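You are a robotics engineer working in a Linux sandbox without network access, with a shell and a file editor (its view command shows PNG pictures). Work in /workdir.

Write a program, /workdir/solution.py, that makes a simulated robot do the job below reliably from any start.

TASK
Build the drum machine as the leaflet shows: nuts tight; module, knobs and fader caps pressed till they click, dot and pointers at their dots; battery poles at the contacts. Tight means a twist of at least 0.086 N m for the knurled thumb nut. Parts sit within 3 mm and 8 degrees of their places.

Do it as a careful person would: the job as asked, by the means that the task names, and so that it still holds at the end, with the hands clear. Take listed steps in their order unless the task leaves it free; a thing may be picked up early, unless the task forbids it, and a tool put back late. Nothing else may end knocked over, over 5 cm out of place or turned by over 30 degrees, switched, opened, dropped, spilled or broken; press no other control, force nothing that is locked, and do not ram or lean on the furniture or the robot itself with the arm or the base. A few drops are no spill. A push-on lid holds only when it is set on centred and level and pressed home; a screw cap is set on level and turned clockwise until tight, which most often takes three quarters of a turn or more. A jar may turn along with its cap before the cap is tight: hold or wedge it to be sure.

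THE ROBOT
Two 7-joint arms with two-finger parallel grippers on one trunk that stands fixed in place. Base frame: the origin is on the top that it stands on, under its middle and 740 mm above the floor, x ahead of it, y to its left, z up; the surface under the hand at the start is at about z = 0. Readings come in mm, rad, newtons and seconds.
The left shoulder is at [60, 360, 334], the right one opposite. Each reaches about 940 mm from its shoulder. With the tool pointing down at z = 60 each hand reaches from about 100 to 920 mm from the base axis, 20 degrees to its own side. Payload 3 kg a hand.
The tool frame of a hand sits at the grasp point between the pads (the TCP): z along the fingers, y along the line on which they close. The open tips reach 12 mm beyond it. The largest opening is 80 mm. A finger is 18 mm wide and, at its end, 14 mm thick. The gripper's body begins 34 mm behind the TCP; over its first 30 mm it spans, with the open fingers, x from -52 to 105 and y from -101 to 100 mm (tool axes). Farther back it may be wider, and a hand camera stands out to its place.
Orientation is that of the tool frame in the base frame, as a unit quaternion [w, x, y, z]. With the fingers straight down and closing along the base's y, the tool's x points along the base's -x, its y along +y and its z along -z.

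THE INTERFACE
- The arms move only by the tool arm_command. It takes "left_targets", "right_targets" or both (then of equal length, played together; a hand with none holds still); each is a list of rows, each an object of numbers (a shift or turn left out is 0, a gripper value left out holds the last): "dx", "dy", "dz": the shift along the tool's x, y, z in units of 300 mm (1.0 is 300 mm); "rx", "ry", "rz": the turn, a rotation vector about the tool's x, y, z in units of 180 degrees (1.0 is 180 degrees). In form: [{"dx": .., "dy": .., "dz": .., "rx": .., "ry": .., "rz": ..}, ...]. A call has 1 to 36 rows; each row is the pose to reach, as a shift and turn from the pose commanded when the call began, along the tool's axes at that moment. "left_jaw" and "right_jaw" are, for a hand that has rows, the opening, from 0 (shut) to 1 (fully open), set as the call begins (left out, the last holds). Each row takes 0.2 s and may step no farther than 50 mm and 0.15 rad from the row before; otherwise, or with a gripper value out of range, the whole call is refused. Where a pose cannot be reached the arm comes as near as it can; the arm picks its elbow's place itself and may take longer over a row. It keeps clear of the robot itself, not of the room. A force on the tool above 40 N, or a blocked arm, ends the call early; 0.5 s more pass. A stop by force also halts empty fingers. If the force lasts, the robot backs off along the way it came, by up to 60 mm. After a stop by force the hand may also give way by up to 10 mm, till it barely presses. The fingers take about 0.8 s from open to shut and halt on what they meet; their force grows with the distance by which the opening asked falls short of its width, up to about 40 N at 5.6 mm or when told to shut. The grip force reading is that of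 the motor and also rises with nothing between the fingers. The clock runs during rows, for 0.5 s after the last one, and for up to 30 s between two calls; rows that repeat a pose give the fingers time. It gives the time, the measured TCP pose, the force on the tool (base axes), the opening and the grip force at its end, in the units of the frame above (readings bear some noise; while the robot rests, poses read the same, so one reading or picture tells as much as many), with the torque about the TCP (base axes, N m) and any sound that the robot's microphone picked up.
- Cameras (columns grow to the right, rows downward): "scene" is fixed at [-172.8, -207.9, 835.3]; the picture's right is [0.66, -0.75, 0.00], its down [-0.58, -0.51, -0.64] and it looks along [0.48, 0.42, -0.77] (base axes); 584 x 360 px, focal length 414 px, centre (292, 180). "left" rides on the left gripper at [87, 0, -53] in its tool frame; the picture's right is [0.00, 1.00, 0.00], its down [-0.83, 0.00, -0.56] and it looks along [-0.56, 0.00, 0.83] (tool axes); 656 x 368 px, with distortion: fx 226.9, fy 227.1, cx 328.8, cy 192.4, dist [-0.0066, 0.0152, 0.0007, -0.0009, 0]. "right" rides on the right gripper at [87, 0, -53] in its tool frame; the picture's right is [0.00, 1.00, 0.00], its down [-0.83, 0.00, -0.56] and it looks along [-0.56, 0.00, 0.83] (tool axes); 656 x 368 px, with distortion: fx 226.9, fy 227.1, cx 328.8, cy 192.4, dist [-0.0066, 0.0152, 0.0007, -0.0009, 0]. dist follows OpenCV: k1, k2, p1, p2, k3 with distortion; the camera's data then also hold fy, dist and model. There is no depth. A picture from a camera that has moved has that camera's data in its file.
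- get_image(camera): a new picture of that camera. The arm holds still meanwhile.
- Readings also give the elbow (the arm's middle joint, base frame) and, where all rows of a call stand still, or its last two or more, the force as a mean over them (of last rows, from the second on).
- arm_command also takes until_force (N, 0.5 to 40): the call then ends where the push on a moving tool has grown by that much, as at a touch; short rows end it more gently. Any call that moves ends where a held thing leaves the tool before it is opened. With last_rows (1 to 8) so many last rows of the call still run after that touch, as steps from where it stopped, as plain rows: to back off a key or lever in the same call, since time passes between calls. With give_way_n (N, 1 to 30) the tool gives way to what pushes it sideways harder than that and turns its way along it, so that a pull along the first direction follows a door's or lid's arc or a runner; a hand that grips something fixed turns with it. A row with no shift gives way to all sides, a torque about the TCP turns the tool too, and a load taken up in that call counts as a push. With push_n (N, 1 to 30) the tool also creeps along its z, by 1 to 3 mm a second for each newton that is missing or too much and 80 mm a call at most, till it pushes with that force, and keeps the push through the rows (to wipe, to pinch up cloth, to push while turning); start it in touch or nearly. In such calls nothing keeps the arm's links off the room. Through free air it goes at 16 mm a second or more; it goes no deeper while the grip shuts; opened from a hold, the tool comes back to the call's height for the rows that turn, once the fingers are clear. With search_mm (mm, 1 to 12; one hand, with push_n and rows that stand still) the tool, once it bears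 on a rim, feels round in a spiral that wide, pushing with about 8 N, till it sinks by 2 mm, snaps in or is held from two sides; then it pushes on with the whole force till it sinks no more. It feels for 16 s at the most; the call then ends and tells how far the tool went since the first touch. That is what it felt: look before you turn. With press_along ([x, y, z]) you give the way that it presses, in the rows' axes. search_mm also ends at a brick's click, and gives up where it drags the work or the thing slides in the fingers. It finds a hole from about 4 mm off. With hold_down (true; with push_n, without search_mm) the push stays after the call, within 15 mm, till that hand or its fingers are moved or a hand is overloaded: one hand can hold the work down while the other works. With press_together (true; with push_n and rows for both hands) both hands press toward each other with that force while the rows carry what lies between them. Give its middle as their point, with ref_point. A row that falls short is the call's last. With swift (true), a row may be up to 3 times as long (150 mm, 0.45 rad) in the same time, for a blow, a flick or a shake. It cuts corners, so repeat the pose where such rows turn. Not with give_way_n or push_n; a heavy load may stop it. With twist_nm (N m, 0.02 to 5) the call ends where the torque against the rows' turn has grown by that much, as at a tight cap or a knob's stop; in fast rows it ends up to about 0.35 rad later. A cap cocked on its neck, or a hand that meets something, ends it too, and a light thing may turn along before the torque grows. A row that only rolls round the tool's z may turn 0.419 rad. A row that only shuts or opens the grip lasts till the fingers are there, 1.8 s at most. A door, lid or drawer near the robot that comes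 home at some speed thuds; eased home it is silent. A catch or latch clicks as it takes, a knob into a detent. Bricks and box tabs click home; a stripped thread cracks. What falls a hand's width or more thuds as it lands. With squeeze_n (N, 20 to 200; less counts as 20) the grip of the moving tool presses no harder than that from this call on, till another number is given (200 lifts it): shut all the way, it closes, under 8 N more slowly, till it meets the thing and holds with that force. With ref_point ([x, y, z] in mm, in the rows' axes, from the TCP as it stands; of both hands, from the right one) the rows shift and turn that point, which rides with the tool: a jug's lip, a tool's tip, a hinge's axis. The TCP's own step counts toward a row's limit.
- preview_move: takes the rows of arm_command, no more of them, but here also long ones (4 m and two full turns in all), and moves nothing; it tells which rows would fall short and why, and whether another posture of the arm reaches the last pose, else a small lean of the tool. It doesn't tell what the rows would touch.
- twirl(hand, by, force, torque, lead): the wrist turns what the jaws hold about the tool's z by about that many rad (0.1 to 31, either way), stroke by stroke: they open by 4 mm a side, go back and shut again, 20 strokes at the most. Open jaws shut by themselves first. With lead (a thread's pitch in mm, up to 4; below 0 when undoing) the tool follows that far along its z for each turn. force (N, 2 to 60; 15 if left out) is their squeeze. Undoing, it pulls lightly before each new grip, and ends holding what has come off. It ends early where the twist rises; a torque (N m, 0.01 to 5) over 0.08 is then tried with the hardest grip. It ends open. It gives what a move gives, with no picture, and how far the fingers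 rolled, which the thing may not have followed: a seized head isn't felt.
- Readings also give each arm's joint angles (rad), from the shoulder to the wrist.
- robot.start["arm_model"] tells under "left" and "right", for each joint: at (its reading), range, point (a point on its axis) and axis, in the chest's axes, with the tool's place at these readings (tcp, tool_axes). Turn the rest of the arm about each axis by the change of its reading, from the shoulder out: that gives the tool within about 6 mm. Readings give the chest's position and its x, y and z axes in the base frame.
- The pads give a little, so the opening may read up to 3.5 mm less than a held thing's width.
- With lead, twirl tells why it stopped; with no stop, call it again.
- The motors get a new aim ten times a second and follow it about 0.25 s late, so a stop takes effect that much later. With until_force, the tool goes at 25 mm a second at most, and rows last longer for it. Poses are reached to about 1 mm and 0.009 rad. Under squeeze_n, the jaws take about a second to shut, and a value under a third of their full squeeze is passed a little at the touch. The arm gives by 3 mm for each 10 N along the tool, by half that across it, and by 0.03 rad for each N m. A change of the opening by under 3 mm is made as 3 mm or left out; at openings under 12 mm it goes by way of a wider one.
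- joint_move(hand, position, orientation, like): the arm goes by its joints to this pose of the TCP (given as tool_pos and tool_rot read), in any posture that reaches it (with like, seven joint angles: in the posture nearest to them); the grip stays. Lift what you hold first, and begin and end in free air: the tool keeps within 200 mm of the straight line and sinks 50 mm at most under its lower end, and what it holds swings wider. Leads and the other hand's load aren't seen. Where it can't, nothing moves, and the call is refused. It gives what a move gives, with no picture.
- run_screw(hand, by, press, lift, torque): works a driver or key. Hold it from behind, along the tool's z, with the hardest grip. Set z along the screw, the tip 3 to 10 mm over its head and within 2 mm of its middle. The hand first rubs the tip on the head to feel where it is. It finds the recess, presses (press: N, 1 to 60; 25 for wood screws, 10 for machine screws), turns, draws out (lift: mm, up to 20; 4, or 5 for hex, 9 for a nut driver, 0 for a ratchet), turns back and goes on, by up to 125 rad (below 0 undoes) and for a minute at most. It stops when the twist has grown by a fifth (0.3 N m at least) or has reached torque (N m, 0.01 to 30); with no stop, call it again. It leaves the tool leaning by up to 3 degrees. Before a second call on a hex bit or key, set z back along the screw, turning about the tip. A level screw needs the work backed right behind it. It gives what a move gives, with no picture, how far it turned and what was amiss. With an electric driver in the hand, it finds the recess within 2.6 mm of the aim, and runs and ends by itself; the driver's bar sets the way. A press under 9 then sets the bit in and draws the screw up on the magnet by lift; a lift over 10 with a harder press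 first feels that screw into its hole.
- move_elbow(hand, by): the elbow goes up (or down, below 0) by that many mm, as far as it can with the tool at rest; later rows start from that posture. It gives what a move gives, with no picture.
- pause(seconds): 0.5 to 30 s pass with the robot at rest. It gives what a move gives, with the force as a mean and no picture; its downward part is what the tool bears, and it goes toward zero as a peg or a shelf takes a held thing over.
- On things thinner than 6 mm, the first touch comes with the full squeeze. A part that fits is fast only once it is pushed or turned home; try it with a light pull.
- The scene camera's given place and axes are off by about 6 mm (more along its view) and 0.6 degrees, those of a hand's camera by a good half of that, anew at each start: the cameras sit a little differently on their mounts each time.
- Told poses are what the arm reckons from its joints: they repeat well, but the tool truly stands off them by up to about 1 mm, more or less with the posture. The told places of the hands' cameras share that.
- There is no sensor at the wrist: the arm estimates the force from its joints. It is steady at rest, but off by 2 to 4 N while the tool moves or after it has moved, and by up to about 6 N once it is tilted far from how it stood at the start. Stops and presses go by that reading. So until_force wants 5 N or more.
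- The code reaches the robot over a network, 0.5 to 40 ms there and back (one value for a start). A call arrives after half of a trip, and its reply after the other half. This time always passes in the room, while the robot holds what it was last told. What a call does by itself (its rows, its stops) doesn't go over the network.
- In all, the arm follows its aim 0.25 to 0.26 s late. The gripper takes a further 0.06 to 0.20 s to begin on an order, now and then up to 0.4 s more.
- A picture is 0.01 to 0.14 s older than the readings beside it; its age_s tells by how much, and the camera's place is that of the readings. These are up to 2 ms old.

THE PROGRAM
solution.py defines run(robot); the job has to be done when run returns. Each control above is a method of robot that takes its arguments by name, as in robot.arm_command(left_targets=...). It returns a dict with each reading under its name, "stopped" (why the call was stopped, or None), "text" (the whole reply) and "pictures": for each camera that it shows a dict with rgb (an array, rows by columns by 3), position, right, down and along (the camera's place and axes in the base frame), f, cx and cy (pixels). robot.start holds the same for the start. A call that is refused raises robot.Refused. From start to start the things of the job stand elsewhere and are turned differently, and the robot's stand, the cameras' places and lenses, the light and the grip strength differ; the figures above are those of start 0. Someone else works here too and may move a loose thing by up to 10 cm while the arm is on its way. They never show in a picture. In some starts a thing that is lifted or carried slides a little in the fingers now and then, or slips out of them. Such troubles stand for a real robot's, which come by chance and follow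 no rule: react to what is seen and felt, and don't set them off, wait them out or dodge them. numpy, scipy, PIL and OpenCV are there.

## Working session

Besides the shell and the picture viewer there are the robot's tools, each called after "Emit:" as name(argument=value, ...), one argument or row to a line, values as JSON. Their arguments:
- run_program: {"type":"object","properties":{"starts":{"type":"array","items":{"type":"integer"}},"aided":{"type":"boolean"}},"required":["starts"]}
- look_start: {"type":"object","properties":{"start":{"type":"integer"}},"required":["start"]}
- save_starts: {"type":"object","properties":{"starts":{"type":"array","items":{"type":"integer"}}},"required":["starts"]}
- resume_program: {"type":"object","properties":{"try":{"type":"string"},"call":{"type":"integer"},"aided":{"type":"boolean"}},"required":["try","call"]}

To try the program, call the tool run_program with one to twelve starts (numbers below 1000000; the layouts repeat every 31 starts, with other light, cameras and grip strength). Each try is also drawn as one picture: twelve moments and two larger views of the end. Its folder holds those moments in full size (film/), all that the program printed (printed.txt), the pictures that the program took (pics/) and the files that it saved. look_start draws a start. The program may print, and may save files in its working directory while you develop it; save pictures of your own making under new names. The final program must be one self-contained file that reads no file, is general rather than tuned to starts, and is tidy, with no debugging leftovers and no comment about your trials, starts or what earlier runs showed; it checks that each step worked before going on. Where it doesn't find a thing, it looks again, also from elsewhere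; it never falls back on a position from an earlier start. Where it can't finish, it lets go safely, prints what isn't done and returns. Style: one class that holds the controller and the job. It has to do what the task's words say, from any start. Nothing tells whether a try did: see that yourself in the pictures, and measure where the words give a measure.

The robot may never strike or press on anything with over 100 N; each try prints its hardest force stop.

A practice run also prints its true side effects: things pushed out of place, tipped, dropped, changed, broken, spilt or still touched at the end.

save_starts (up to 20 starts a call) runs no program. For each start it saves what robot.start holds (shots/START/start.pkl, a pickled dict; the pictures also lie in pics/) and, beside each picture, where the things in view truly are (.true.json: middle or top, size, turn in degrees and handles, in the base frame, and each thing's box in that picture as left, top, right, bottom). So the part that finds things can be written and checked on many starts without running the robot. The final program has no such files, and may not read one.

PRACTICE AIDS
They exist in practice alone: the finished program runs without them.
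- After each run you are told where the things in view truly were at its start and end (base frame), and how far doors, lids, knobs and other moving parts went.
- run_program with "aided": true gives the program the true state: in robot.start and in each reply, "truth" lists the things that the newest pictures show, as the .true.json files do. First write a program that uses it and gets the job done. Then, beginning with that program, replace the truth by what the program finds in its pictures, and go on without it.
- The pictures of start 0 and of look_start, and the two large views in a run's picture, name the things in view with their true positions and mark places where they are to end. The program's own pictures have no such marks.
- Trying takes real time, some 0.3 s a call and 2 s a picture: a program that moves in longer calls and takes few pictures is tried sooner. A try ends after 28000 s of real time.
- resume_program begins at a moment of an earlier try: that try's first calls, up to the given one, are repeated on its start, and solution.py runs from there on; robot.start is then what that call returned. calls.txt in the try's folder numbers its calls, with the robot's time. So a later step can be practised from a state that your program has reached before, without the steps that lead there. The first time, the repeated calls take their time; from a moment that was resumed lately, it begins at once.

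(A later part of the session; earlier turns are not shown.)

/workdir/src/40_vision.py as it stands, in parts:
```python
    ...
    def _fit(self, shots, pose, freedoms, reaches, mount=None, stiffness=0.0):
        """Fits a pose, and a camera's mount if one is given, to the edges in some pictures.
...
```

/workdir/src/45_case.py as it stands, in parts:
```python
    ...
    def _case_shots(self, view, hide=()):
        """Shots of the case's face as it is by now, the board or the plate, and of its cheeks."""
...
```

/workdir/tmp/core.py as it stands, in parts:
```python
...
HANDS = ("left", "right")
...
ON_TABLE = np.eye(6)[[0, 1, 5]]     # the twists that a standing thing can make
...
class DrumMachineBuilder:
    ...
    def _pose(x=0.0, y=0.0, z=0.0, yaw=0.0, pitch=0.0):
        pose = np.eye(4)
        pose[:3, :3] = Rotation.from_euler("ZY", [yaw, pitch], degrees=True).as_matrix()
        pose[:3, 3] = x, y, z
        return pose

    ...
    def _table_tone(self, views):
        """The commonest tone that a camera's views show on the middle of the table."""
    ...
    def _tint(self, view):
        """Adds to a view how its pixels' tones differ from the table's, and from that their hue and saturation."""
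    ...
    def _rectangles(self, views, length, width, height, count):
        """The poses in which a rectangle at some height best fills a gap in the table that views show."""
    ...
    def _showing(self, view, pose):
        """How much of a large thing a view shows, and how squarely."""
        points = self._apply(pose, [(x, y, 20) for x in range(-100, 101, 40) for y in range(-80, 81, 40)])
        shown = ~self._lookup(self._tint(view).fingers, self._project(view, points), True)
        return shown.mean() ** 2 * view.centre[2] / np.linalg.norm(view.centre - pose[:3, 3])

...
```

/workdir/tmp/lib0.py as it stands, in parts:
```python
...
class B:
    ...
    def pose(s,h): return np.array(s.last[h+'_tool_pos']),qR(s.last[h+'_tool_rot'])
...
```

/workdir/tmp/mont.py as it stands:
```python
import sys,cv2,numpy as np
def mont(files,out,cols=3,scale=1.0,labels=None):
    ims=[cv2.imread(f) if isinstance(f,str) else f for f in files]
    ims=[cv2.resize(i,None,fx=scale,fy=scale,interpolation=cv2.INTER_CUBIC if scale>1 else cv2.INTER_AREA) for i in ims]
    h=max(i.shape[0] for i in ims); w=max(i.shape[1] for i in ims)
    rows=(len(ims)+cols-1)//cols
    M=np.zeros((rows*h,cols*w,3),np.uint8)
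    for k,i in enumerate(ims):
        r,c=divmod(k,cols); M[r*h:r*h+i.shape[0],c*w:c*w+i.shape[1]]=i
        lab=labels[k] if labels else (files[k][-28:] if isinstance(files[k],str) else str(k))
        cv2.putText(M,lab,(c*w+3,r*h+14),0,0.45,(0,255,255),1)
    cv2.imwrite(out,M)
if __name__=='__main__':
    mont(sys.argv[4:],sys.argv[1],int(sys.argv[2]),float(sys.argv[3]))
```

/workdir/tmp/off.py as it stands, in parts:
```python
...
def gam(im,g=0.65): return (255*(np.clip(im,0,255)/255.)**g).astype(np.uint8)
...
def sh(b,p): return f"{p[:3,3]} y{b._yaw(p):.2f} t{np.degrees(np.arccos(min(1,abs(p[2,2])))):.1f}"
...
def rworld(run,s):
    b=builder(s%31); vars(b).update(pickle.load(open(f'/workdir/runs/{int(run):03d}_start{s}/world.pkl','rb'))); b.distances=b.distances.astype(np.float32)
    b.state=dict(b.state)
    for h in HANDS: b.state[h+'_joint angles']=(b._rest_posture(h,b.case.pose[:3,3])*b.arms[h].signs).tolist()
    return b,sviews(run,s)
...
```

```bash
cd /workdir/tmp && cat > t200.py <<'E'
from off import *
import sys
run,s=int(sys.argv[1]),int(sys.argv[2])
b,V=rworld(run,s)
true=b.case.pose.copy(); print('case',sh(b,true),'mount',b.mount)
b.mount={h:np.zeros(6) for h in HANDS}
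for k in range(int(sys.argv[3]) if len(sys.argv)>3 else 1):
    W=V[12*k:12*k+12]
    for h in HANDS: b.table_tint[h]=b._table_tone([v for v in W if v.camera==h])
    print(b.table_tint)
    for g in b._rectangles(W,234.,186.,30.,6):
        showing=sorted(W,key=lambda v:-b._showing(v,g))[:2]
        out=[]
        for v in showing:
            shots=b._case_shots(v)
            for yaw in (0,180):
                f=b._fit(shots,g@b._pose(yaw=yaw),ON_TABLE,(7,5,3,2,2))
                out.append(f"v{v.index} {f.share:.2f}/{f.matched} {sh(b,f.pose)}")
        print(sh(b,g)); print('    '+'\n    '.join(out))
ims=[]
for v in W:
    im=gam(v.raw)[...,::-1].copy(); im[b._tint(v).table]//=2; ims.append(im)
cv2.imwrite('a.png',cv2.resize(np.vstack([np.hstack(ims[i:i+3]) for i in range(0,12,3)]),None,fx=.8,fy=.8,interpolation=cv2.INTER_AREA))
E
python3 t200.py 50 279 1; cat ../src/40_vision.py ../src/45_case.py
```

```text
case [320.1 279.9   0. ] y-90.09 t0.0 mount {'left': array([-2.15, -0.65,  9.51, -0.33,  0.43,  0.1 ]), 'right': array([-3.43, -0.75, -7.06, -0.19,  0.47,  0.08])}
{'left': array([-0.02, -0.32,  4.44], dtype=float32), 'right': array([-0.05, -0.32,  4.52], dtype=float32)}
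[320. 280.   0.] y90.00 t0.0
    v4 0.31/137 [321.68 282.7    0.  ] y89.47 t0.0
    v4 0.53/231 [315.67 281.7    0.  ] y-90.57 t0.0
    v5 0.25/111 [326.35 283.19   0.  ] y92.77 t0.0
    v5 0.51/223 [321.27 284.7    0.  ] y-90.28 t0.0
[ 325. -385.    0.] y90.00 t0.0
    v10 0.12/54 [ 327.03 -389.42    0.  ] y90.01 t0.0
    v10 0.12/54 [ 330.   -389.47    0.  ] y-89.89 t0.0
    v11 0.16/69 [ 323.64 -380.15    0.  ] y91.57 t0.0
    v11 0.16/68 [ 328.85 -380.17    0.  ] y-89.73 t0.0
[225. 550.   0.] y150.00 t0.0
    v0 0.18/81 [221.31 542.52   0.  ] y151.49 t0.0
    v0 0.18/77 [219.99 539.86   0.  ] y-28.30 t0.0
    v1 0.21/71 [219.48 547.23   0.  ] y151.89 t0.0
    v1 0.16/60 [219.61 546.42   0.  ] y-31.43 t0.0
[200. 565.   0.] y150.00 t0.0
    v0 0.24/104 [198.13 555.22   0.  ] y151.43 t0.0
    v0 0.19/83 [199.08 557.08   0.  ] y-28.48 t0.0
    v1 0.19/54 [197.99 558.8    0.  ] y151.46 t0.0
    v1 0.18/60 [196.21 555.59   0.  ] y-28.25 t0.0
[ 630. -290.    0.] y90.00 t0.0
    v8 0.20/88 [ 633.9  -291.58    0.  ] y90.04 t0.0
    v8 0.21/91 [ 631.28 -291.55    0.  ] y-89.94 t0.0
    v10 0.24/105 [ 628.07 -293.25    0.  ] y93.11 t0.0
    v10 0.21/93 [ 626.36 -293.08    0.  ] y-88.03 t0.0
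[625. 380.   0.] y90.00 t0.0
    v3 0.18/78 [625.58 379.44   0.  ] y93.17 t0.0
    v3 0.15/67 [631.43 381.16   0.  ] y-89.94 t0.0
    v2 0.22/82 [626.41 381.3    0.  ] y90.10 t0.0
    v2 0.21/80 [627.68 381.3    0.  ] y-89.91 t0.0
    # ------------------------------------------------------------------ pictures and model fits

    def _snap(self, camera):
        """A view: a hand's picture, as it is and as amounts of light, with the camera's and the hand's data."""
        picture = self.robot.get_image(camera=camera)["pictures"][camera]
        rgb = picture["rgb"].astype(np.float32)
        return SimpleNamespace(
            camera=camera, rgb=cv2.GaussianBlur(rgb, (0, 0), 0.6),
            light=cv2.GaussianBlur((rgb / 255) ** GAMMA, (0, 0), 0.6),
            centre=np.array(picture["position"], float),
            axes=np.stack([picture["right"], picture["down"], picture["along"]], 1),
            focal=np.array([picture["f"], picture.get("fy", picture["f"])]),
            middle=np.array([picture["cx"], picture["cy"]]),
            dist=np.array(picture.get("dist", np.zeros(5)), float),
            tool=self._tool(camera), width=self.state[camera + "_width"])

    def _eye(self, view, mount=None):
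        """Place and axes of a view's camera, corrected by how it sits on its mount."""
        mount = self.mount[view.camera] if mount is None else mount
        return view.centre + view.axes @ mount[:3], view.axes @ cv2.Rodrigues(np.radians(mount[3:]))[0]

    def _project(self, view, points, mount=None):
        """Pixels of points; those behind or far beside the camera land far outside the picture."""
        centre, axes = self._eye(view, mount)
        local = (np.asarray(points) - centre) @ axes
        depth = np.maximum(local[..., 2], 1.0)
        x, y = local[..., 0] / depth, local[..., 1] / depth
        k1, k2, p1, p2, k3 = view.dist
        square = np.minimum(x * x + y * y, 3.2)
        gain = 1 + square * (k1 + square * (k2 + square * k3))
        near = square < 3.2
        bent = np.stack([x * gain + near * (2 * p1 * x * y + p2 * (square + 2 * x * x)),
                         y * gain + near * (2 * p2 * x * y + p1 * (square + 2 * y * y))], -1)
        return np.clip(bent * view.focal + view.middle, -5000, 5000)

    def _backproject(self, view, pixel, height):
        """The point at a height that a pixel shows."""
        (fx, fy), (cx, cy) = view.focal, view.middle
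        lens = np.array([[fx, 0, cx], [0, fy, cy], [0, 0, 1]])
        x, y = cv2.undistortPoints(np.array([[pixel]], float), lens, view.dist)[0, 0]
        centre, axes = self._eye(view)
        ray = axes @ [x, y, 1.0]
        return centre + ray * (height - centre[2]) / min(ray[2], -1e-3)

    def _paint(self, view, hulls, grow=0):
        """Mask of the pixels covered by convex point sets."""
        mask = np.zeros(view.rgb.shape[:2], np.uint8)
        for points in hulls:
            pixels = cv2.convexHull(np.round(self._project(view, points) * 8).astype(np.int32))
            cv2.fillConvexPoly(mask, pixels, 1, shift=3)
        if grow:
            mask = cv2.dilate(mask, np.ones((2 * grow + 1,) * 2, np.uint8))
        return mask > 0

    def _hulls(self, kind, pose, shapes=SOLIDS):
        return [self._apply(pose, self._corners(solid)) for solid in shapes[kind]]

    def _finger_mask(self, view):
        """Pixels hidden by the camera's own fingers."""
        pieces = [[(9, 0, 12), (9, 14, 12), (9, 0, -5), (9, 14, -5)],
                  [(9, 8, -5), (9, 15, -5), (11, 10, -22), (11, 27, -22), (11, 10, -45), (11, 27, -45)]]
        return self._paint(view, [
            self._apply(view.tool, [(face * x, side * (y + view.width / 2), z)
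                                    for x, y, z in piece for face in (1, -1)])
            for piece in pieces for side in (1, -1)], grow=3)

    @staticmethod
    def _sample(image, pixels):
        pixels = np.asarray(pixels, np.float32)
        return cv2.remap(image, pixels[..., 0], pixels[..., 1], cv2.INTER_LINEAR,
                         borderMode=cv2.BORDER_REPLICATE)

    @staticmethod
    def _lookup(mask, pixels, outside):
        """A mask's values at pixels, and a given value at or beyond the picture's border."""
        column, row = np.moveaxis(np.round(pixels).astype(int), -1, 0)
        within = (column > 2) & (column < mask.shape[1] - 3) & (row > 2) & (row < mask.shape[0] - 3)
        return np.where(within, mask[row * within, column * within], outside)

    def _across(self, view, poses, edges, mount=None):
        """The pixels of a model's edge points in one or many poses, and the ways along and out of the edges."""
        pixels, ahead = (self._project(view, points @ np.swapaxes(poses[..., :3, :3], -1, -2) + poses[..., None, :3, 3], mount)
                         for points in (edges[:, :3], edges[:, :3] + 0.2 * edges[:, 3:]))
        way = (ahead - pixels) / (np.linalg.norm(ahead - pixels, axis=-1, keepdims=True) + 1e-9)
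        return pixels, way, way[..., ::-1] * [-1, 1]

    def _hunt(self, shots, pose, ways, turns=(0,)):
        """The pose, shifted by some multiples of given ways and turned, that puts its edges on the strongest steps."""
        shifts = np.array([np.sum(parts, 0) for parts in product(*(np.outer(counts, way) for way, counts in ways))])
        best = -np.inf, pose
        for turn in turns:
            poses = np.tile(pose @ self._pose(yaw=turn), (len(shifts), 1, 1))
            poses[:, :3, 3] += shifts
            scores = np.zeros(len(poses))
            for view, image, edges, hidden in shots:
                pixels, _, out = self._across(view, poses, edges(pose))
                inner, outer = (self._sample(image, pixels + side * out) ** (1 / GAMMA) for side in (-1, 1))
                step = np.linalg.norm(inner - outer, axis=2) if image.ndim == 3 else np.maximum(inner - outer, 0)
                scores += np.where(self._lookup(hidden, pixels, True), 0.15, np.sqrt(np.minimum(step, 0.25))).sum(1)
            best = max(best, (scores.max(), poses[scores.argmax()]), key=lambda pair: pair[0])
        return best[1]

    def _edge_hits(self, view, image, pose, edges, reach, hidden, mount):
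        """Searches across each model edge for the step in the picture that belongs to it.

        In an image of one channel the inner side has to be the brighter one; in a colour image
        the step is sought between the colours on its two sides.
        """
        pixels, way, out = self._across(view, pose, edges, mount)
        offsets = np.arange(-reach - 1.5, reach + 1.51, 0.25)
        across = pixels[:, None] + offsets[:, None] * out[:, None]
        profile = sum(self._sample(image, across + step * way[:, None]) for step in (-1, 0, 1)) / 3
        level = profile.reshape(len(profile), -1).mean(1) + 0.004
        profile = (profile.T * 255 / GAMMA * level ** (1 / GAMMA - 1)).T
        if profile.ndim == 3:
            contrast = profile[:, :4].mean(1) - profile[:, -4:].mean(1)
            contrast /= np.linalg.norm(contrast, axis=1, keepdims=True) + 1e-6
            profile = np.einsum("nkc,nc->nk", profile, contrast)
        fall = profile[:, :-8] - profile[:, 8:]
        best = fall.argmax(1)
        peak = np.clip(best, 2, fall.shape[1] - 3)
        before, top, after = (fall[np.arange(len(peak)), peak + step] for step in (-2, 0, 2))
        offset = offsets[4 + peak] + 0.25 * (before - after) / np.minimum(before - 2 * top + after, -1e-3)
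        visible = ~self._lookup(hidden, pixels, True)
        return SimpleNamespace(edges=edges, pixels=pixels + offset[:, None] * out, out=out, visible=visible,
                               good=visible & (best == peak) & (top > 7))

    def _fit(self, shots, pose, freedoms, reaches, mount=None, stiffness=0.0):
        """Fits a pose, and a camera's mount if one is given, to the edges in some pictures.

        A shot is (view, image, function giving the model's edges for a pose, hidden pixels), and
        the freedoms are twists. Returns the pose, the mount and the share of edges that match.
        """
        freedoms = np.array(freedoms, float).reshape(-1, 6)
        count = len(freedoms)
        values = np.zeros(count + (0 if mount is None else 6))
        prior = np.r_[np.full(count, stiffness), [0.1] * 3, [1.0] * 3][:len(values)] + 1e-3

        def unpack(values):
            return (self._twisted(pose, values[:count] @ freedoms),
                    None if mount is None else mount + values[count:])

        def misses(values):
            placed, seat = unpack(values)
            return np.concatenate([
                ((self._project(shot[0], self._apply(placed, hit.edges[hit.good, :3]), seat)
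                  - hit.pixels[hit.good]) * hit.out[hit.good]).sum(1) for shot, hit in zip(shots, hits)])

        for reach in reaches:
            placed, seat = unpack(values)
            hits = [self._edge_hits(view, image, placed, edges(placed), reach, hidden, seat)
                    for view, image, edges, hidden in shots]
            for _ in range(3):
                miss = misses(values)
                slope = np.stack([(misses(values + step) - miss) / 0.01 for step in 0.01 * np.eye(len(values))], 1)
                weight = 1 / (1 + (miss / max(0.5, reach / 4)) ** 2)
                values = values - np.linalg.solve((slope.T * weight) @ slope + np.diag(prior),
                                                  (slope.T * weight) @ miss + prior * values)
        matched = int((np.abs(misses(values)) < 1.0).sum())
        placed, seat = unpack(values)
        return SimpleNamespace(pose=placed, mount=seat, matched=matched,
                               share=matched / max(1, sum(hit.visible.sum() for hit in hits)))


    # ------------------------------------------------------------------ models to fit

    def _part_shots(self, view, kind):
        """Shots of a part: of its top's rim, which no shadow blurs, and of its mark."""
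        hidden = self._finger_mask(view)
        if kind == "plate":
            return [(view, view.light.min(2), lambda pose: self._plate_edges(view, pose), hidden)]
        rim = self._rim(SOLIDS[kind][0], 1.5)
        shots = [(view, view.light, lambda pose: rim, hidden)]
        if kind in MARKS:
            mark = MARKS[kind]
            edges = self._along(self._ring(*mark.shape)[::mark.sign], 0.7, margin=0.3 * bool(mark.shape[1]))
            crisp = {"knob": edges[:, 1] < 7.5, "battery": edges[:, 0] > -9}
            edges = edges[crisp[kind]] if kind in crisp else edges
            shots.append((view, view.light[..., mark.channel].copy(), lambda pose: edges, hidden))
        return shots

    def _rim(self, solid, spacing):
        """Edge points round the top of a solid, half way over its rounded edge."""
        length, width, _, top, x, y, radius = solid
        ring = self._ring(length - 0.6 * radius, width and width - 0.6 * radius, x, y, top - 0.3 * radius)
        return self._along(ring, spacing, margin=(radius + 0.5) * bool(width))

    def _plate_edges(self, view, pose):
        """The plate's printed dots, and those edges of its face that hide their own walls."""
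        top = SOLIDS["plate"][0][3]
        openings = [self._ring(32.2, 32.2, x, y, top) for x, y in SWITCHES]
        openings += [self._ring(5.3, 60.3, x, 0.0, top) for x, _ in STEMS]
        rows = np.vstack([self._along(self._ring(*SOLIDS["plate"][0][:2], z=top), 4.0, margin=2.0)]
                         + [self._along(ring[::-1], 2.5, margin=1.0) for ring in openings]
                         + [self._along(self._ring(8.4, 0, x, y, top)[::-1], 2.0) for x, y in SHAFTS])
        toward = self._apply(np.linalg.inv(pose), self._eye(view)[0]) - rows[:, :3]
        rows = rows[toward[:, 0] * rows[:, 4] < toward[:, 1] * rows[:, 3]]
        return np.vstack([rows] + [self._along(self._ring(4.1, 0, x, 82.75, top)[::-2], 2.0) for x, _ in SHAFTS])

    def _board_edges(self):
        """Outlines of the bright things on the case's board."""
        rings = [self._ring(15.7, 15.7, x, y, 30.3) for x, y in SWITCHES]
        rings += [self._ring(9.4, 71.4, x, 0.0, 32.7) for x, _ in STEMS]
        rings.append(self._ring(37.6, 17.7, *SOCKET, 21.6))
        straight = [self._along(ring, 3.0, margin=2.0) for ring in rings]
        round_ = [self._along(self._ring(15.1, 0, x, y, 30.3), 3.0) for x, y in SHAFTS]
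        return np.vstack(straight + round_)

    def _case_shots(self, view, hide=()):
        """Shots of the case's face as it is by now, the board or the plate, and of its cheeks."""
        steps = self.done + [self.placed] * bool(self.placed)
        fitted = [hull for step in steps if step.kind != "plate" for hull in self._hulls(step.kind, self._seat(step))]
        hidden = self._finger_mask(view) | self._paint(view, [*hide, *fitted], grow=2)
        rims = np.vstack([self._rim(solid, 5.0) for solid in SOLIDS["case"]])
        cheeks = view, view.light, lambda pose: rims, hidden
        for step in steps:
            if step.kind == "plate":
                return [(view, view.light.min(2), lambda pose: self._plate_edges(
                    view, pose @ self._pose(*step.seat)) + [*step.seat, 0, 0, 0], hidden), cheeks]
        board = self._board_edges()
        return [(view, view.light[..., 0].copy(), lambda pose: board, hidden), cheeks]

    def _seat(self, step, turn=0.0):
        return self.case.pose @ self._pose(*step.seat, turn)
```

View /workdir/tmp/a.png

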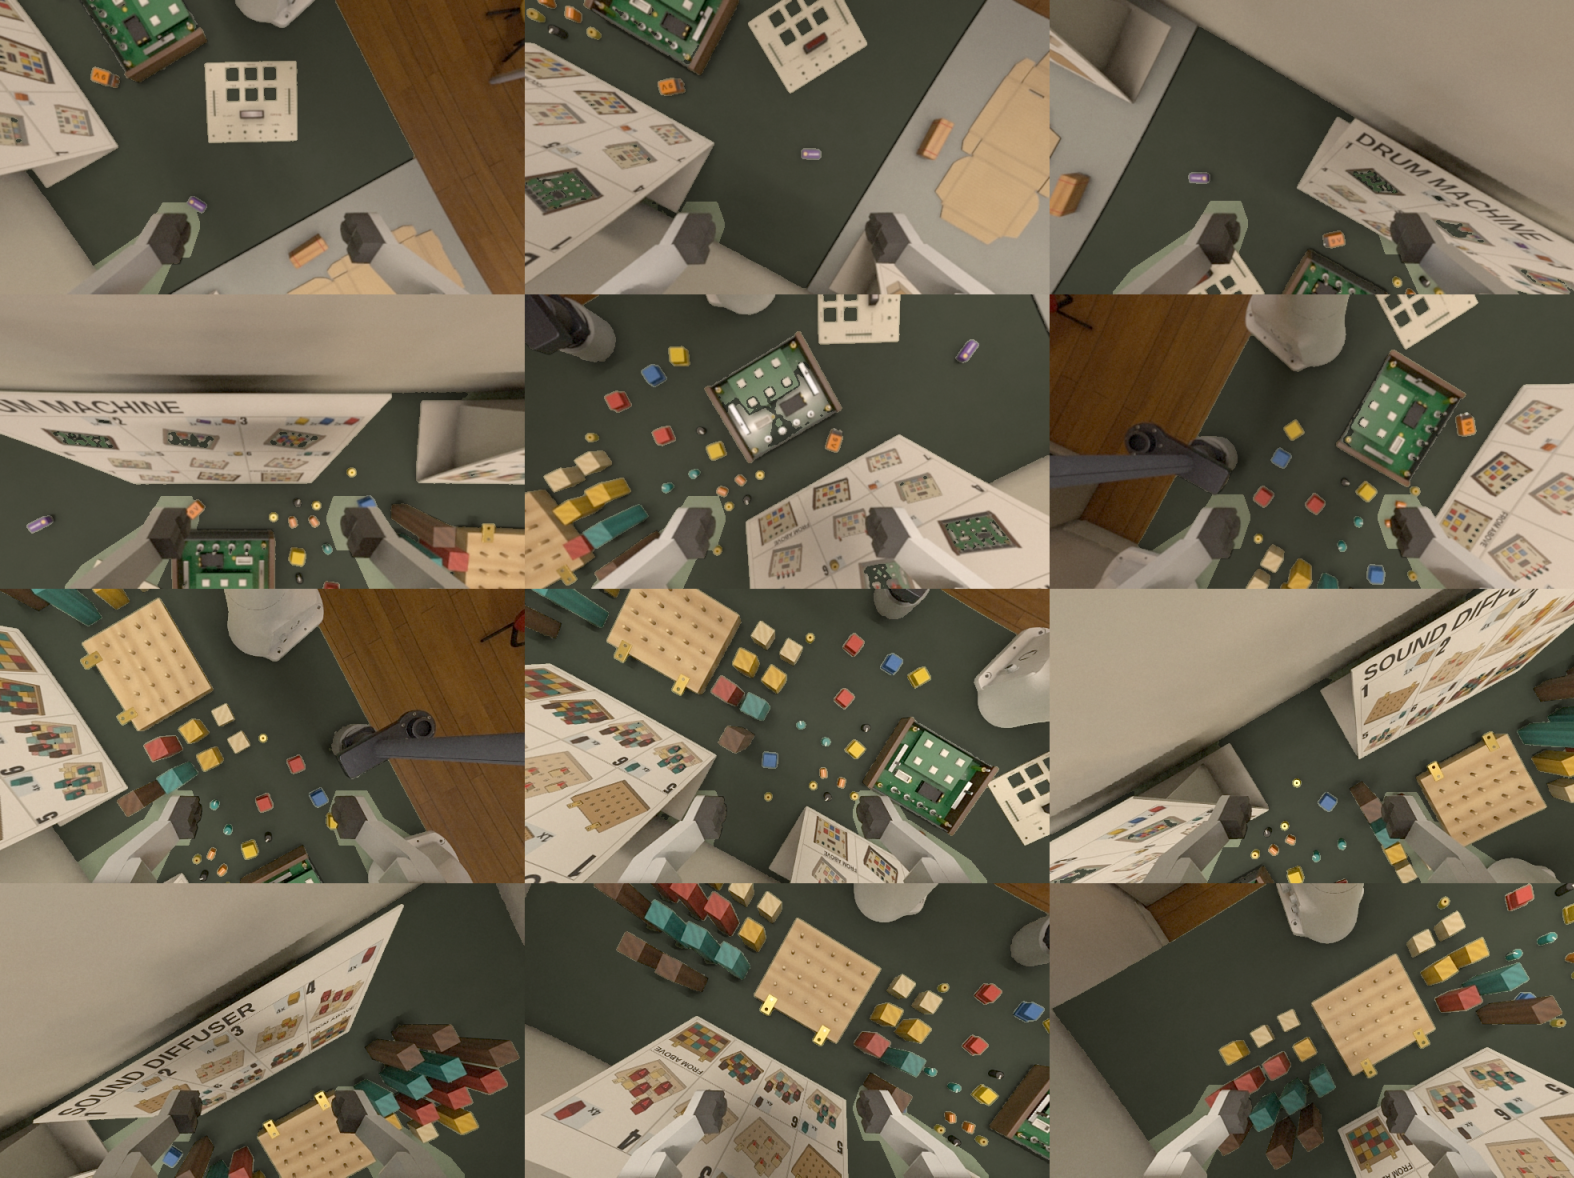

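```bash
cd /workdir/tmp && grep -n "ON_TABLE =" ../src/*.py; cat > t201.py <<'E'
from off import *
import sys
ds=[d for d in sorted(glob.glob('/workdir/runs/0[45]*_start*/meta.pkl')) if os.path.exists(d.replace('meta','world'))]
part=int(sys.argv[1])
UP=np.vstack([ON_TABLE,[0,0,1,0,0,0]])
for d in ds[part::2]:
    r,s=d.split('/')[-2].split('_start')
    b,V=rworld(r,int(s))
    true=b.case.pose.copy(); m=b.mount
    if len(V)<12 or V.meta[0].tag!='survey': continue
    b.mount={h:np.zeros(6) for h in HANDS}
    W=[v for v in V[:12] if v.centre[2]>400]
    for h in HANDS: b.table_tint[h]=b._table_tone([v for v in W if v.camera==h])
    res={'a':[[],[]],'b':[[],[]]}
    for g in b._rectangles(W,234.,186.,30.,4):
        showing=sorted(W,key=lambda v:-b._showing(v,g))[:3]
        for k,v in enumerate(showing):
            shots=b._case_shots(v)
            for yaw in (0,180):
                for name,fr in (('a',ON_TABLE),('b',UP)):
                    if name=='a' and k==2: continue
                    f=b._fit(shots,g@b._pose(yaw=yaw),fr,(7,5,3,2,2),stiffness=0.0)
                    good=np.linalg.norm(f.pose[:2,3]-true[:2,3])<15 and f.pose[:3,0]@true[:3,0]>.99
                    res[name][int(good)].append((f.share*f.matched,f.share,np.linalg.norm(f.pose[:2,3]-true[:2,3])))
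    print(r,s,'z %.0f %.0f'%(m['left'][2],m['right'][2]),' | '.join('%s true %3.0f %.2f d%.1f false %3.0f %.2f'%(n,*max(res[n][1],default=(0,0,0)),*max(res[n][0])[:2]) for n in 'ab'),flush=True)
E
export OMP_NUM_THREADS=1 OPENBLAS_NUM_THREADS=1; (timeout 560 python3 t201.py 0 > o0.txt 2>&1 &  timeout 560 python3 t201.py 1 > o1.txt 2>&1; wait); sort o0.txt o1.txt
```

```text
../src/00_head.py:20:ON_TABLE = np.eye(6)[[0, 1, 5]]     # the twists that a standing thing can make
040 78 z -1 -3 a true 363 0.93 d4.6 false 108 0.51 | b true 386 0.94 d4.1 false 140 0.57
040 86 z -5 -2 a true 347 0.89 d4.9 false 103 0.48 | b true 393 0.95 d5.7 false 145 0.58
040 88 z 0 -5 a true 405 0.96 d2.2 false 147 0.58 | b true 407 0.96 d2.1 false 150 0.59
040 90 z -1 -1 a true 393 0.95 d2.0 false 124 0.53 | b true 420 0.98 d3.1 false 145 0.58
041 101 z -1 0 a true 412 0.97 d4.4 false 139 0.56 | b true 409 0.97 d3.2 false 145 0.58
041 117 z 1 -3 a true 405 0.96 d2.6 false 120 0.52 | b true 395 0.95 d1.7 false 154 0.59
041 119 z 5 0 a true 385 0.94 d4.4 false 143 0.57 | b true 396 0.96 d4.3 false 148 0.58
041 121 z -2 -1 a true 360 0.91 d1.5 false 116 0.51 | b true 414 0.97 d4.9 false 143 0.57
042 124 z 4 6 a true 388 0.94 d3.4 false 120 0.52 | b true 418 0.98 d1.4 false 145 0.58
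042 126 z -0 7 a true 388 0.94 d2.1 false 140 0.57 | b true 405 0.96 d3.7 false 139 0.56
042 134 z -1 -9 a true 412 0.97 d5.1 false 148 0.58 | b true 418 0.98 d4.2 false 135 0.55
042 136 z -5 0 a true 353 0.90 d3.5 false 116 0.51 | b true 403 0.96 d2.9 false 142 0.57
043 157 z 0 -8 a true 412 0.97 d6.0 false 151 0.59 | b true 416 0.97 d5.3 false 142 0.57
043 160 z -3 10 a true 405 0.96 d4.0 false 140 0.57 | b true 422 0.98 d3.5 false 146 0.58
044 126 z -0 7 a true 395 0.95 d2.1 false 142 0.57 | b true 409 0.97 d4.4 false 142 0.57
044 160 z -3 10 a true 395 0.95 d4.3 false 139 0.56 | b true 414 0.97 d3.6 false 151 0.59
045 126 z -0 7 a true 397 0.95 d1.2 false 144 0.57 | b true 410 0.97 d4.5 false 145 0.58
045 160 z -3 10 a true 397 0.95 d4.1 false 144 0.57 | b true 414 0.97 d3.7 false 152 0.59
046 155 z 2 -1 a true 393 0.95 d2.7 false 133 0.55 | b true 410 0.97 d2.9 false 145 0.58
046 165 z 1 3 a true 414 0.97 d1.9 false 145 0.58 | b true 416 0.97 d2.1 false 139 0.56
046 171 z -1 2 a true 373 0.95 d3.5 false 118 0.52 | b true 383 0.95 d1.5 false 126 0.54
046 188 z 1 1 a true 405 0.96 d1.9 false 140 0.57 | b true 405 0.96 d2.0 false 157 0.60
047 190 z 8 1 a true 353 0.90 d4.9 false 121 0.53 | b true 407 0.96 d7.2 false 148 0.58
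047 192 z -2 -11 a true 335 0.87 d4.3 false  92 0.46 | b true 407 0.96 d3.2 false 140 0.57
047 195 z 7 0 a true 345 0.89 d6.6 false 124 0.53 | b true 401 0.96 d2.2 false 136 0.56
047 204 z 7 -4 a true 349 0.89 d0.6 false 128 0.54 | b true 378 0.93 d3.1 false 144 0.57
047 206 z 5 2 a true 374 0.92 d2.5 false 134 0.55 | b true 403 0.96 d0.9 false 151 0.59
047 208 z 2 -4 a true 380 0.93 d5.4 false 133 0.55 | b true 393 0.95 d3.4 false 157 0.60
047 209 z -2 1 a true 412 0.97 d3.0 false 145 0.58 | b true 405 0.96 d2.8 false 146 0.58
047 210 z -8 4 a true 311 0.84 d2.7 false 101 0.48 | b true 416 0.97 d5.9 false 143 0.57
048 218 z -4 -5 a true 323 0.86 d1.8 false  92 0.46 | b true 399 0.96 d5.2 false 140 0.57
048 220 z -3 -8 a true 289 0.81 d6.9 false  75 0.41 | b true 392 0.96 d5.6 false 150 0.59
048 222 z -4 1 a true 363 0.91 d4.9 false 127 0.54 | b true 401 0.96 d4.7 false 144 0.57
048 224 z -5 -3 a true 370 0.93 d3.5 false 131 0.55 | b true 420 0.98 d2.1 false 152 0.59
048 228 z 4 5 a true 363 0.91 d5.5 false 124 0.53 | b true 410 0.97 d4.4 false 140 0.57
048 230 z 0 6 a true 412 0.97 d1.7 false 139 0.56 | b true 414 0.97 d1.8 false 145 0.58
048 232 z -4 3 a true 367 0.92 d5.2 false 130 0.55 | b true 409 0.97 d2.4 false 140 0.57
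048 234 z -2 -1 a true 408 0.97 d5.1 false 141 0.57 | b true 408 0.97 d5.1 false 143 0.57
048 236 z -0 -2 a true 374 0.92 d3.5 false 136 0.56 | b true 410 0.97 d3.4 false 147 0.58
048 238 z 3 -3 a true 403 0.97 d0.5 false 148 0.59 | b true 397 0.95 d2.5 false 147 0.58
048 242 z 1 -3 a true 392 0.95 d5.6 false 155 0.60 | b true 405 0.97 d4.9 false 159 0.61
048 244 z 5 3 a true 369 0.92 d3.3 false 132 0.55 | b true 404 0.97 d6.4 false 153 0.59
049 230 z 0 6 a true 403 0.96 d1.5 false 144 0.57 | b true 405 0.96 d3.0 false 144 0.57
049 236 z -0 -2 a true 376 0.93 d3.7 false 140 0.57 | b true 410 0.98 d3.4 false 149 0.59
049 238 z 3 -3 a true 397 0.95 d2.2 false 143 0.57 | b true 407 0.96 d2.3 false 147 0.58
049 246 z 3 2 a true 396 0.97 d2.9 false 139 0.56 | b true 395 0.97 d1.7 false 148 0.58
049 247 z -5 -2 a true 353 0.90 d4.2 false 126 0.54 | b true 388 0.94 d3.5 false 150 0.58
049 264 z 6 -4 a true 374 0.94 d4.8 false 122 0.54 | b true 395 0.97 d6.3 false 140 0.57
049 5 z -4 -2 a true 388 0.94 d4.8 false 133 0.55 | b true 414 0.97 d3.0 false 146 0.58
049 9 z 1 5 a true 401 0.96 d3.8 false 140 0.57 | b true 410 0.97 d2.5 false 145 0.58
050 279 z 10 -7 a true 122 0.53 d4.8 false  43 0.31 | b true 414 0.97 d2.9 false 153 0.59
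050 280 z -7 -1 a true 370 0.93 d6.0 false 129 0.55 | b true 399 0.97 d3.8 false 147 0.58
050 281 z -3 -5 a true 410 0.97 d3.3 false 142 0.57 | b true 418 0.98 d2.5 false 152 0.59
050 289 z 4 -4 a true 373 0.92 d2.6 false 122 0.53 | b true 409 0.97 d3.1 false 142 0.57
050 294 z 1 -1 a true 388 0.94 d3.5 false 153 0.59 | b true 402 0.96 d3.9 false 150 0.58
050 297 z -1 -2 a true 389 0.94 d3.7 false 140 0.57 | b true 389 0.94 d3.7 false 157 0.60
050 302 z 0 -4 a true 397 0.95 d4.1 false 142 0.57 | b true 405 0.96 d4.6 false 148 0.58
050 306 z -8 -3 a true 364 0.92 d0.7 false 132 0.55 | b true 396 0.96 d2.7 false 144 0.58
```

```bash
cd /workdir/tmp && cat ed.py && sed -n 1,182p ../src/00_head.py && grep -n "_find_large" ../src/*.py ../dev/*.py
```

```text
def sub(f,a,b,n=1):
    f='/workdir/'+f; s=open(f).read(); assert a in s,(f,a); open(f,'w').write(s.replace(a,b,n))
def func(f,name,new):
    """replaces a whole method"""
    import re
    f='/workdir/'+f; s=open(f).read()
    m=re.search(r'(    @\w+\n)?    def '+name+r'\(.*?(?=\n\n    (def |@|# ---)|\n*\Z)',s,re.S); assert m,(f,name)
    open(f,'w').write(s[:m.start()]+new.strip('\n')+s[m.end():])

def drop(f,name):
    import re
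    f='/workdir/'+f; s=open(f).read()
    m=re.search(r'\n\n(    @\w+\n)?    def '+name+r'\(.*?(?=\n\n    (def |@|# ---)|\n*\Z)',s,re.S); assert m,(f,name)
    open(f,'w').write(s[:m.start()]+s[m.end():])
"""Builds the drum machine kit with two arms, from their cameras and force readings alone.

Lengths are in mm, joint angles in rad and yaws in degrees. A pose is a 4x4 matrix in the base
frame. The case's frame lies on the table under its middle, with x along the row of knobs and y
toward them; a part's frame lies under its middle and is parallel to the case's once it is fitted.
"""
from contextlib import contextmanager, suppress
from itertools import product
from types import SimpleNamespace

import cv2
import numpy as np
from scipy import ndimage
from scipy.optimize import least_squares
from scipy.sparse.csgraph import shortest_path
from scipy.spatial.transform import Rotation

HANDS = ("left", "right")
POINTING_DOWN = np.diag([-1.0, 1.0, -1.0, 1.0])
ON_TABLE = np.eye(6)[[0, 1, 5]]     # the twists that a standing thing can make
TIP = 12.0          # finger tips beyond the tool's origin
FINGER = 14.0       # thickness of a finger at its end
FULL_OPENING = 80.0
CAMERA = np.array([87.0, 0.0, -53.0])
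GAMMA = 2.2         # of the pictures
SURVEY_HEIGHT = 440.0
SURVEY_SPOTS = {"left": [(230, 650), (440, 640), (650, 520), (650, 190), (400, 270), (170, 160)],
                "right": [(170, -140), (390, -60), (650, -120), (650, -430), (440, -400), (270, -520)]}

ROOM_GAP = 2.5      # least room to other things where a hand works
WAY_GAP = 15.0      # and on its way there
ROBOT_GAP = 20.0    # least room to the robot's own body, to begin with
SWING_GAP = 55.0    # and what a move by the joints needs
SLACK = 1.5         # by which a move that has been planned may get tighter before it is given up
GRIP_ROOM = 6.0     # between each open finger and the part that it is to take
CARRY_HEIGHT = 75.0     # of a carried part's foot: over all of the kit
LOW_CARRY_HEIGHT = 62.0     # close to its own shoulder, a hand cannot lift higher
PLATE_HEIGHT = 137.0    # of the tool that carries the plate
SURE = 0.45         # the share of a model's edges that a picture has to show
UPRIGHT = 0.72      # and that of a small part's top, if it stands the right way up
FLIP = 8.0          # the cost of a posture with the wrist turned over; an easy one costs about 1
ATTEMPTS = 30       # at each step of the job

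# The arm stretched upright, from the shoulder: elbow, wrist from the elbow, tool from the wrist.
UPPER_ARM = np.array([82.5, 0.0, 316.0])
FOREARM = np.array([-82.5, 0.0, 384.0])
WRIST = np.array([-88.0, 0.0, 207.0])

# Spheres that cover an arm and its hand, as (link, x, y, z, radius). Link 2 is placed from the
# shoulder, 3 from the elbow, 4 and 5 from the wrist and 6 is the tool's frame.
ARM_SPHERES = np.array(
    [(0, 0, y, 0, 58) for y in (-62, 62)] + [(2, 0, 0, z, 60) for z in (110, 210)]
    + [(2, 82, y, 316, 58) for y in (-50, 50)] + [(3, -82, 0, z, 58) for z in (80, 150)]
    + [(4, 0, 55, -120, 42), (4, 0, 62, -10, 52), (5, 0, 0, 0, 52)]
    + [(6, 0, 0, -240, 48), (6, 0, 0, -185, 48), (6, 0, 0, -130, 53)] + [(6, 0, y, -66, 32) for y in (-72, -36, 0, 36, 72)]
    + [(6, 0, y, z, 16) for y in (-87, 87) for z in (-48, -85)]
    + [(6, -42, y, z, 15) for y in (-10, 10) for z in (-55, -75)] + [(6, 55, 0, -70, 20), (6, 92, 0, -66, 21)], float)
HAND_SPHERES = ARM_SPHERES[ARM_SPHERES[:, 0] == 6, 1:]
# Those of a shut finger, as (x, y, z, radius) in the tool's frame.
FINGER_SPHERES = np.array([(-4, 7, 5, 7.5), (4, 7, 5, 7.5), (0, 9, -7, 10), (0, 14, -22, 14)], float)
# The camera's post between the arms.
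POST_SPHERES = np.array([(0, 0, 0, 53), (0, 0, 40, 46)]
                        + [(x, y, 91, 16) for x in range(-123, 58, 18) for y in (-14, 14)]
                        + [(-0.255 * z, 0, 100 + z, 22) for z in range(0, 900, 30)], float)

# The map of the room: its corner, cell size and extent, and the heights at which it is carved.
MAP_CORNER = np.array([-100.0, -1000.0])
MAP_CELL = 5.0
MAP_SHAPE = (200, 420)
MAP_LEVELS = np.r_[0:130:10, 140:300:20].astype(float)
LEAFLET_LEAN = 27.0

# The kit, in the case's frame.
SWITCHES = [(x, y) for y in (-18.0, -64.0) for x in (-43.0, 0.0, 43.0)]
STUDS = [(-92.0, 75.0), (92.0, -75.0), (92.0, 75.0), (-92.0, -75.0)]
SHAFTS = [(x, 68.0) for x in (-54.0, -18.0, 18.0, 54.0)]
STEMS = [(-87.0, -13.0), (87.0, 12.0)]
SOCKET = (46.0, 29.0)
HOLDER = (-33.3, 29.0)
HANDLE = (0.0, 29.0)

# The job in the leaflet's order: each part's kind and colour, and where its foot is to be.
STEPS = [SimpleNamespace(kind=kind, colour=colour, seat=(*place, height)) for kind, colours, places, height in [
    ("module", ["purple"], [SOCKET], 17.2),
    ("battery", ["orange"], [HOLDER], 18.0),
    ("pad", ["blue", "yellow", "red", "red", "blue", "yellow"], SWITCHES, 28.0),
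    ("plate", ["cream"], [(0.0, 0.0)], 36.0),
    ("nut", ["yellow"] * 4, STUDS, 39.0),
    ("knob", ["black", "teal", "black", "teal"], SHAFTS, 40.0),
    ("cap", ["orange"] * 2, STEMS, 40.0)] for colour, place in zip(colours, places)]

# How the parts are handled. tips: height of the finger tips over the foot. grips: yaws of the tool
# on the part. turn: degrees by which the part may sit turned. entry, rest: height of the foot where
# the part meets its seat, and where it is let go or pressed. push: newtons that make it click.
# free: by how much the jaws open to let go of it.
HANDLING = {kind: SimpleNamespace(tips=tips, grips=grips, turn=turn, entry=entry, rest=rest, push=push, free=free)
            for kind, tips, grips, turn, entry, rest, push, free in [
                ("module", 7.5, (0, 180), 360, 24.0, 18.2, 24, 5.0),
                ("battery", 10.0, (0, 180), 360, 28.0, 18.0, 0, 3.8),
                ("pad", 11.0, (0, 90, 180, 270), 90, 36.0, 33.5, 0, 5.0),
                ("plate", 5.5, (0, 180), 360, 52.0, 36.0, 0, 8.0),
                ("nut", 3.0, range(0, 360, 30), 30, 47.0, 43.5, 0, 9.0),
                ("knob", 5.0, (35, 50, 130, 145, 215, 230, 310, 325), 360, 52.0, 41.3, 24, 6.0),
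                ("cap", 3.0, (0, 90, 180, 270), 180, 49.0, 40.9, 14, 8.0)]}
FREE_RUN = 2400.0       # degrees that a nut may run down its stud before it bears
NUT_TORQUE = 0.13       # N m, half as much again as a tight nut needs
PITCH = 0.8

LEANS = (-34, -27, -20, -12, 0, 15, 30, 48)   # of the tool, to take a part that is hard to get at or to tip one over

# Solids as (length, width, foot, top, x, y, radius of the edges); a width of 0 makes a cylinder.
# Of the case, only the cheeks are fitted to pictures; "works" is all of it, for the fingers.
SOLIDS = {
    "pad": [(30.0, 30.0, 0.0, 17.6, 0, 0, 1.5), (34.0, 34.0, 0.0, 2.5, 0, 0, 0.3)],
    "nut": [(17.4, 0, 0.0, 12.0, 0, 0, 1.0)],
    "knob": [(18.3, 0, 0.0, 16.8, 0, 0, 1.0)],
    "cap": [(20.0, 13.0, 0.0, 14.0, 0, 0, 1.0)],
    "module": [(39.7, 17.6, 5.5, 15.1, 0, 0, 0.7)],
    "battery": [(45.6, 25.6, 0.0, 17.1, 2.6, 0, 2.0)],
    "plate": [(207.7, 179.9, 0.0, 3.1, 0, 0, 0.0), (55.8, 17.8, 3.1, 17.7, *HANDLE, 0.0)],
    "case": [(11.6, 185.5, 0.0, 38.7, x, 0, 1.5) for x in (-111.2, 111.2)],
    "works": [(length, width, 0.0, top, x, y, 0.0) for length, width, top, places in [
        (234, 186, 13, [(0, 0)]), (12, 186, 39, [(-111, 0), (111, 0)]), (234, 6, 36, [(0, -90), (0, 90)]),
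        (131, 88, 28, [(0, -43.5)]), (16, 16, 31, SWITCHES), (56, 33, 25, [HOLDER]), (38, 18, 22, [SOCKET]),
        (10, 72, 33, [(-87, 0), (87, 0)]), (3, 6, 49, STEMS), (15, 0, 31, SHAFTS), (6, 0, 52, SHAFTS),
        (7, 0, 47, STUDS)] for x, y in places],
}
# Colours beside the table's own, as (least hue, greatest hue, least saturation); see _tint.
COLOURS = {"red": (-12, 14, 0.7), "orange": (-55, 10, 0.3), "yellow": (-88, -51, 0.27), "blue": (95, 135, 0.35),
           "teal": (140, 181, 0.22), "purple": (45, 80, 0.33), "cream": (5, 55, 0.1)}
SHADOW_CAST = np.array([0.33, -0.94])   # the way in which the table's red and blue shift in shadows
# The small parts: how many there are of each, and by how many degrees each can turn and look the same.
STOCK = {("module", "purple"): 1, ("battery", "orange"): 1, ("pad", "red"): 2, ("pad", "blue"): 2,
         ("pad", "yellow"): 2, ("nut", "yellow"): 4, ("knob", "black"): 2, ("knob", "teal"): 2, ("cap", "orange"): 2}
SYMMETRY = {"pad": 90, "cap": 180, "module": 180, "battery": 180, "nut": 0, "knob": 0}
# The marks on the parts' tops, as (length, width, x, y, z), with the colour channel that shows
# each best and whether it is brighter (1) or darker (-1) there than the part.
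MARKS = {kind: SimpleNamespace(shape=shape, channel=channel, sign=sign) for kind, shape, channel, sign in [
    ("module", (7.8, 0, -13.35, 0.0, 15.1), 1, 1),
    ("battery", (10.5, 25.0, -14.15, 0.0, 17.1), 0, -1),
    ("nut", (5.0, 0, 0.0, 0.0, 12.0), 0, -1),
    ("knob", (2.8, 10.0, 0.0, 5.0, 17.2), 0, 1),
    ("cap", (18.4, 2.0, 0.0, 0.0, 14.1), 2, 1)]}
BATTERY_LENGTH = 48.4   # with its poles
# The case with all that it may come to hold.
BULK = {"case": [(234.0, 186.0, 0.0, 39.0, 0, 0, 0.0), (202.0, 168.0, 39.0, 54.0, 0, 0, 0.0),
                 (127.0, 19.0, 54.0, 57.0, 0, 68.0, 0.0)]}


class DrumMachineBuilder:
    """The controller of the two arms and the assembly job."""

    class Trouble(Exception):
        """A step did not work out."""

    def __init__(self, robot):
        self.robot = robot
        self.state = robot.start
        self.arms = {hand: self._read_arm(hand) for hand in HANDS}
        self.aim = {hand: self._tool(hand) for hand in HANDS}
        self.mount = {hand: np.zeros(6) for hand in HANDS}
        self.held = dict.fromkeys(HANDS)
        self.lost = None
        self.barred = []
        self.leeway = 0.0
        self.berth = ROBOT_GAP
        self.gauged = None
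        self.parked = set()
        self.clicked = False
        self.placed = None
        self.shaken = False
        self.run = 0.0
        self.misgivings = 0
        self.table_tint = {}
        self.case = None
        self.loose = []
        self.steps = list(STEPS)
        self.done = []
        self.wall = 700.0
        self.solid = np.ones((len(MAP_LEVELS), *MAP_SHAPE), bool)
        self.distances = np.zeros(self.solid.shape, np.float32)

../src/48_find.py:169:    def _find_large(self, kind, views):
../src/50_survey.py:24:        self.case = self._find_large("case", views)
../src/50_survey.py:30:        self.loose = list(filter(None, [self._find_large("plate", views)]))
../src/60_watch.py:139:            case = view and self._find_large("case", [view])
../src/60_watch.py:161:            self.loose += filter(None, [self._find_plate(view) or self._find_large("plate", [view])])
../dev/full.py:14:    def _find_large(self, kind, views):
../dev/full.py:16:        try: r = super()._find_large(kind, views)
```

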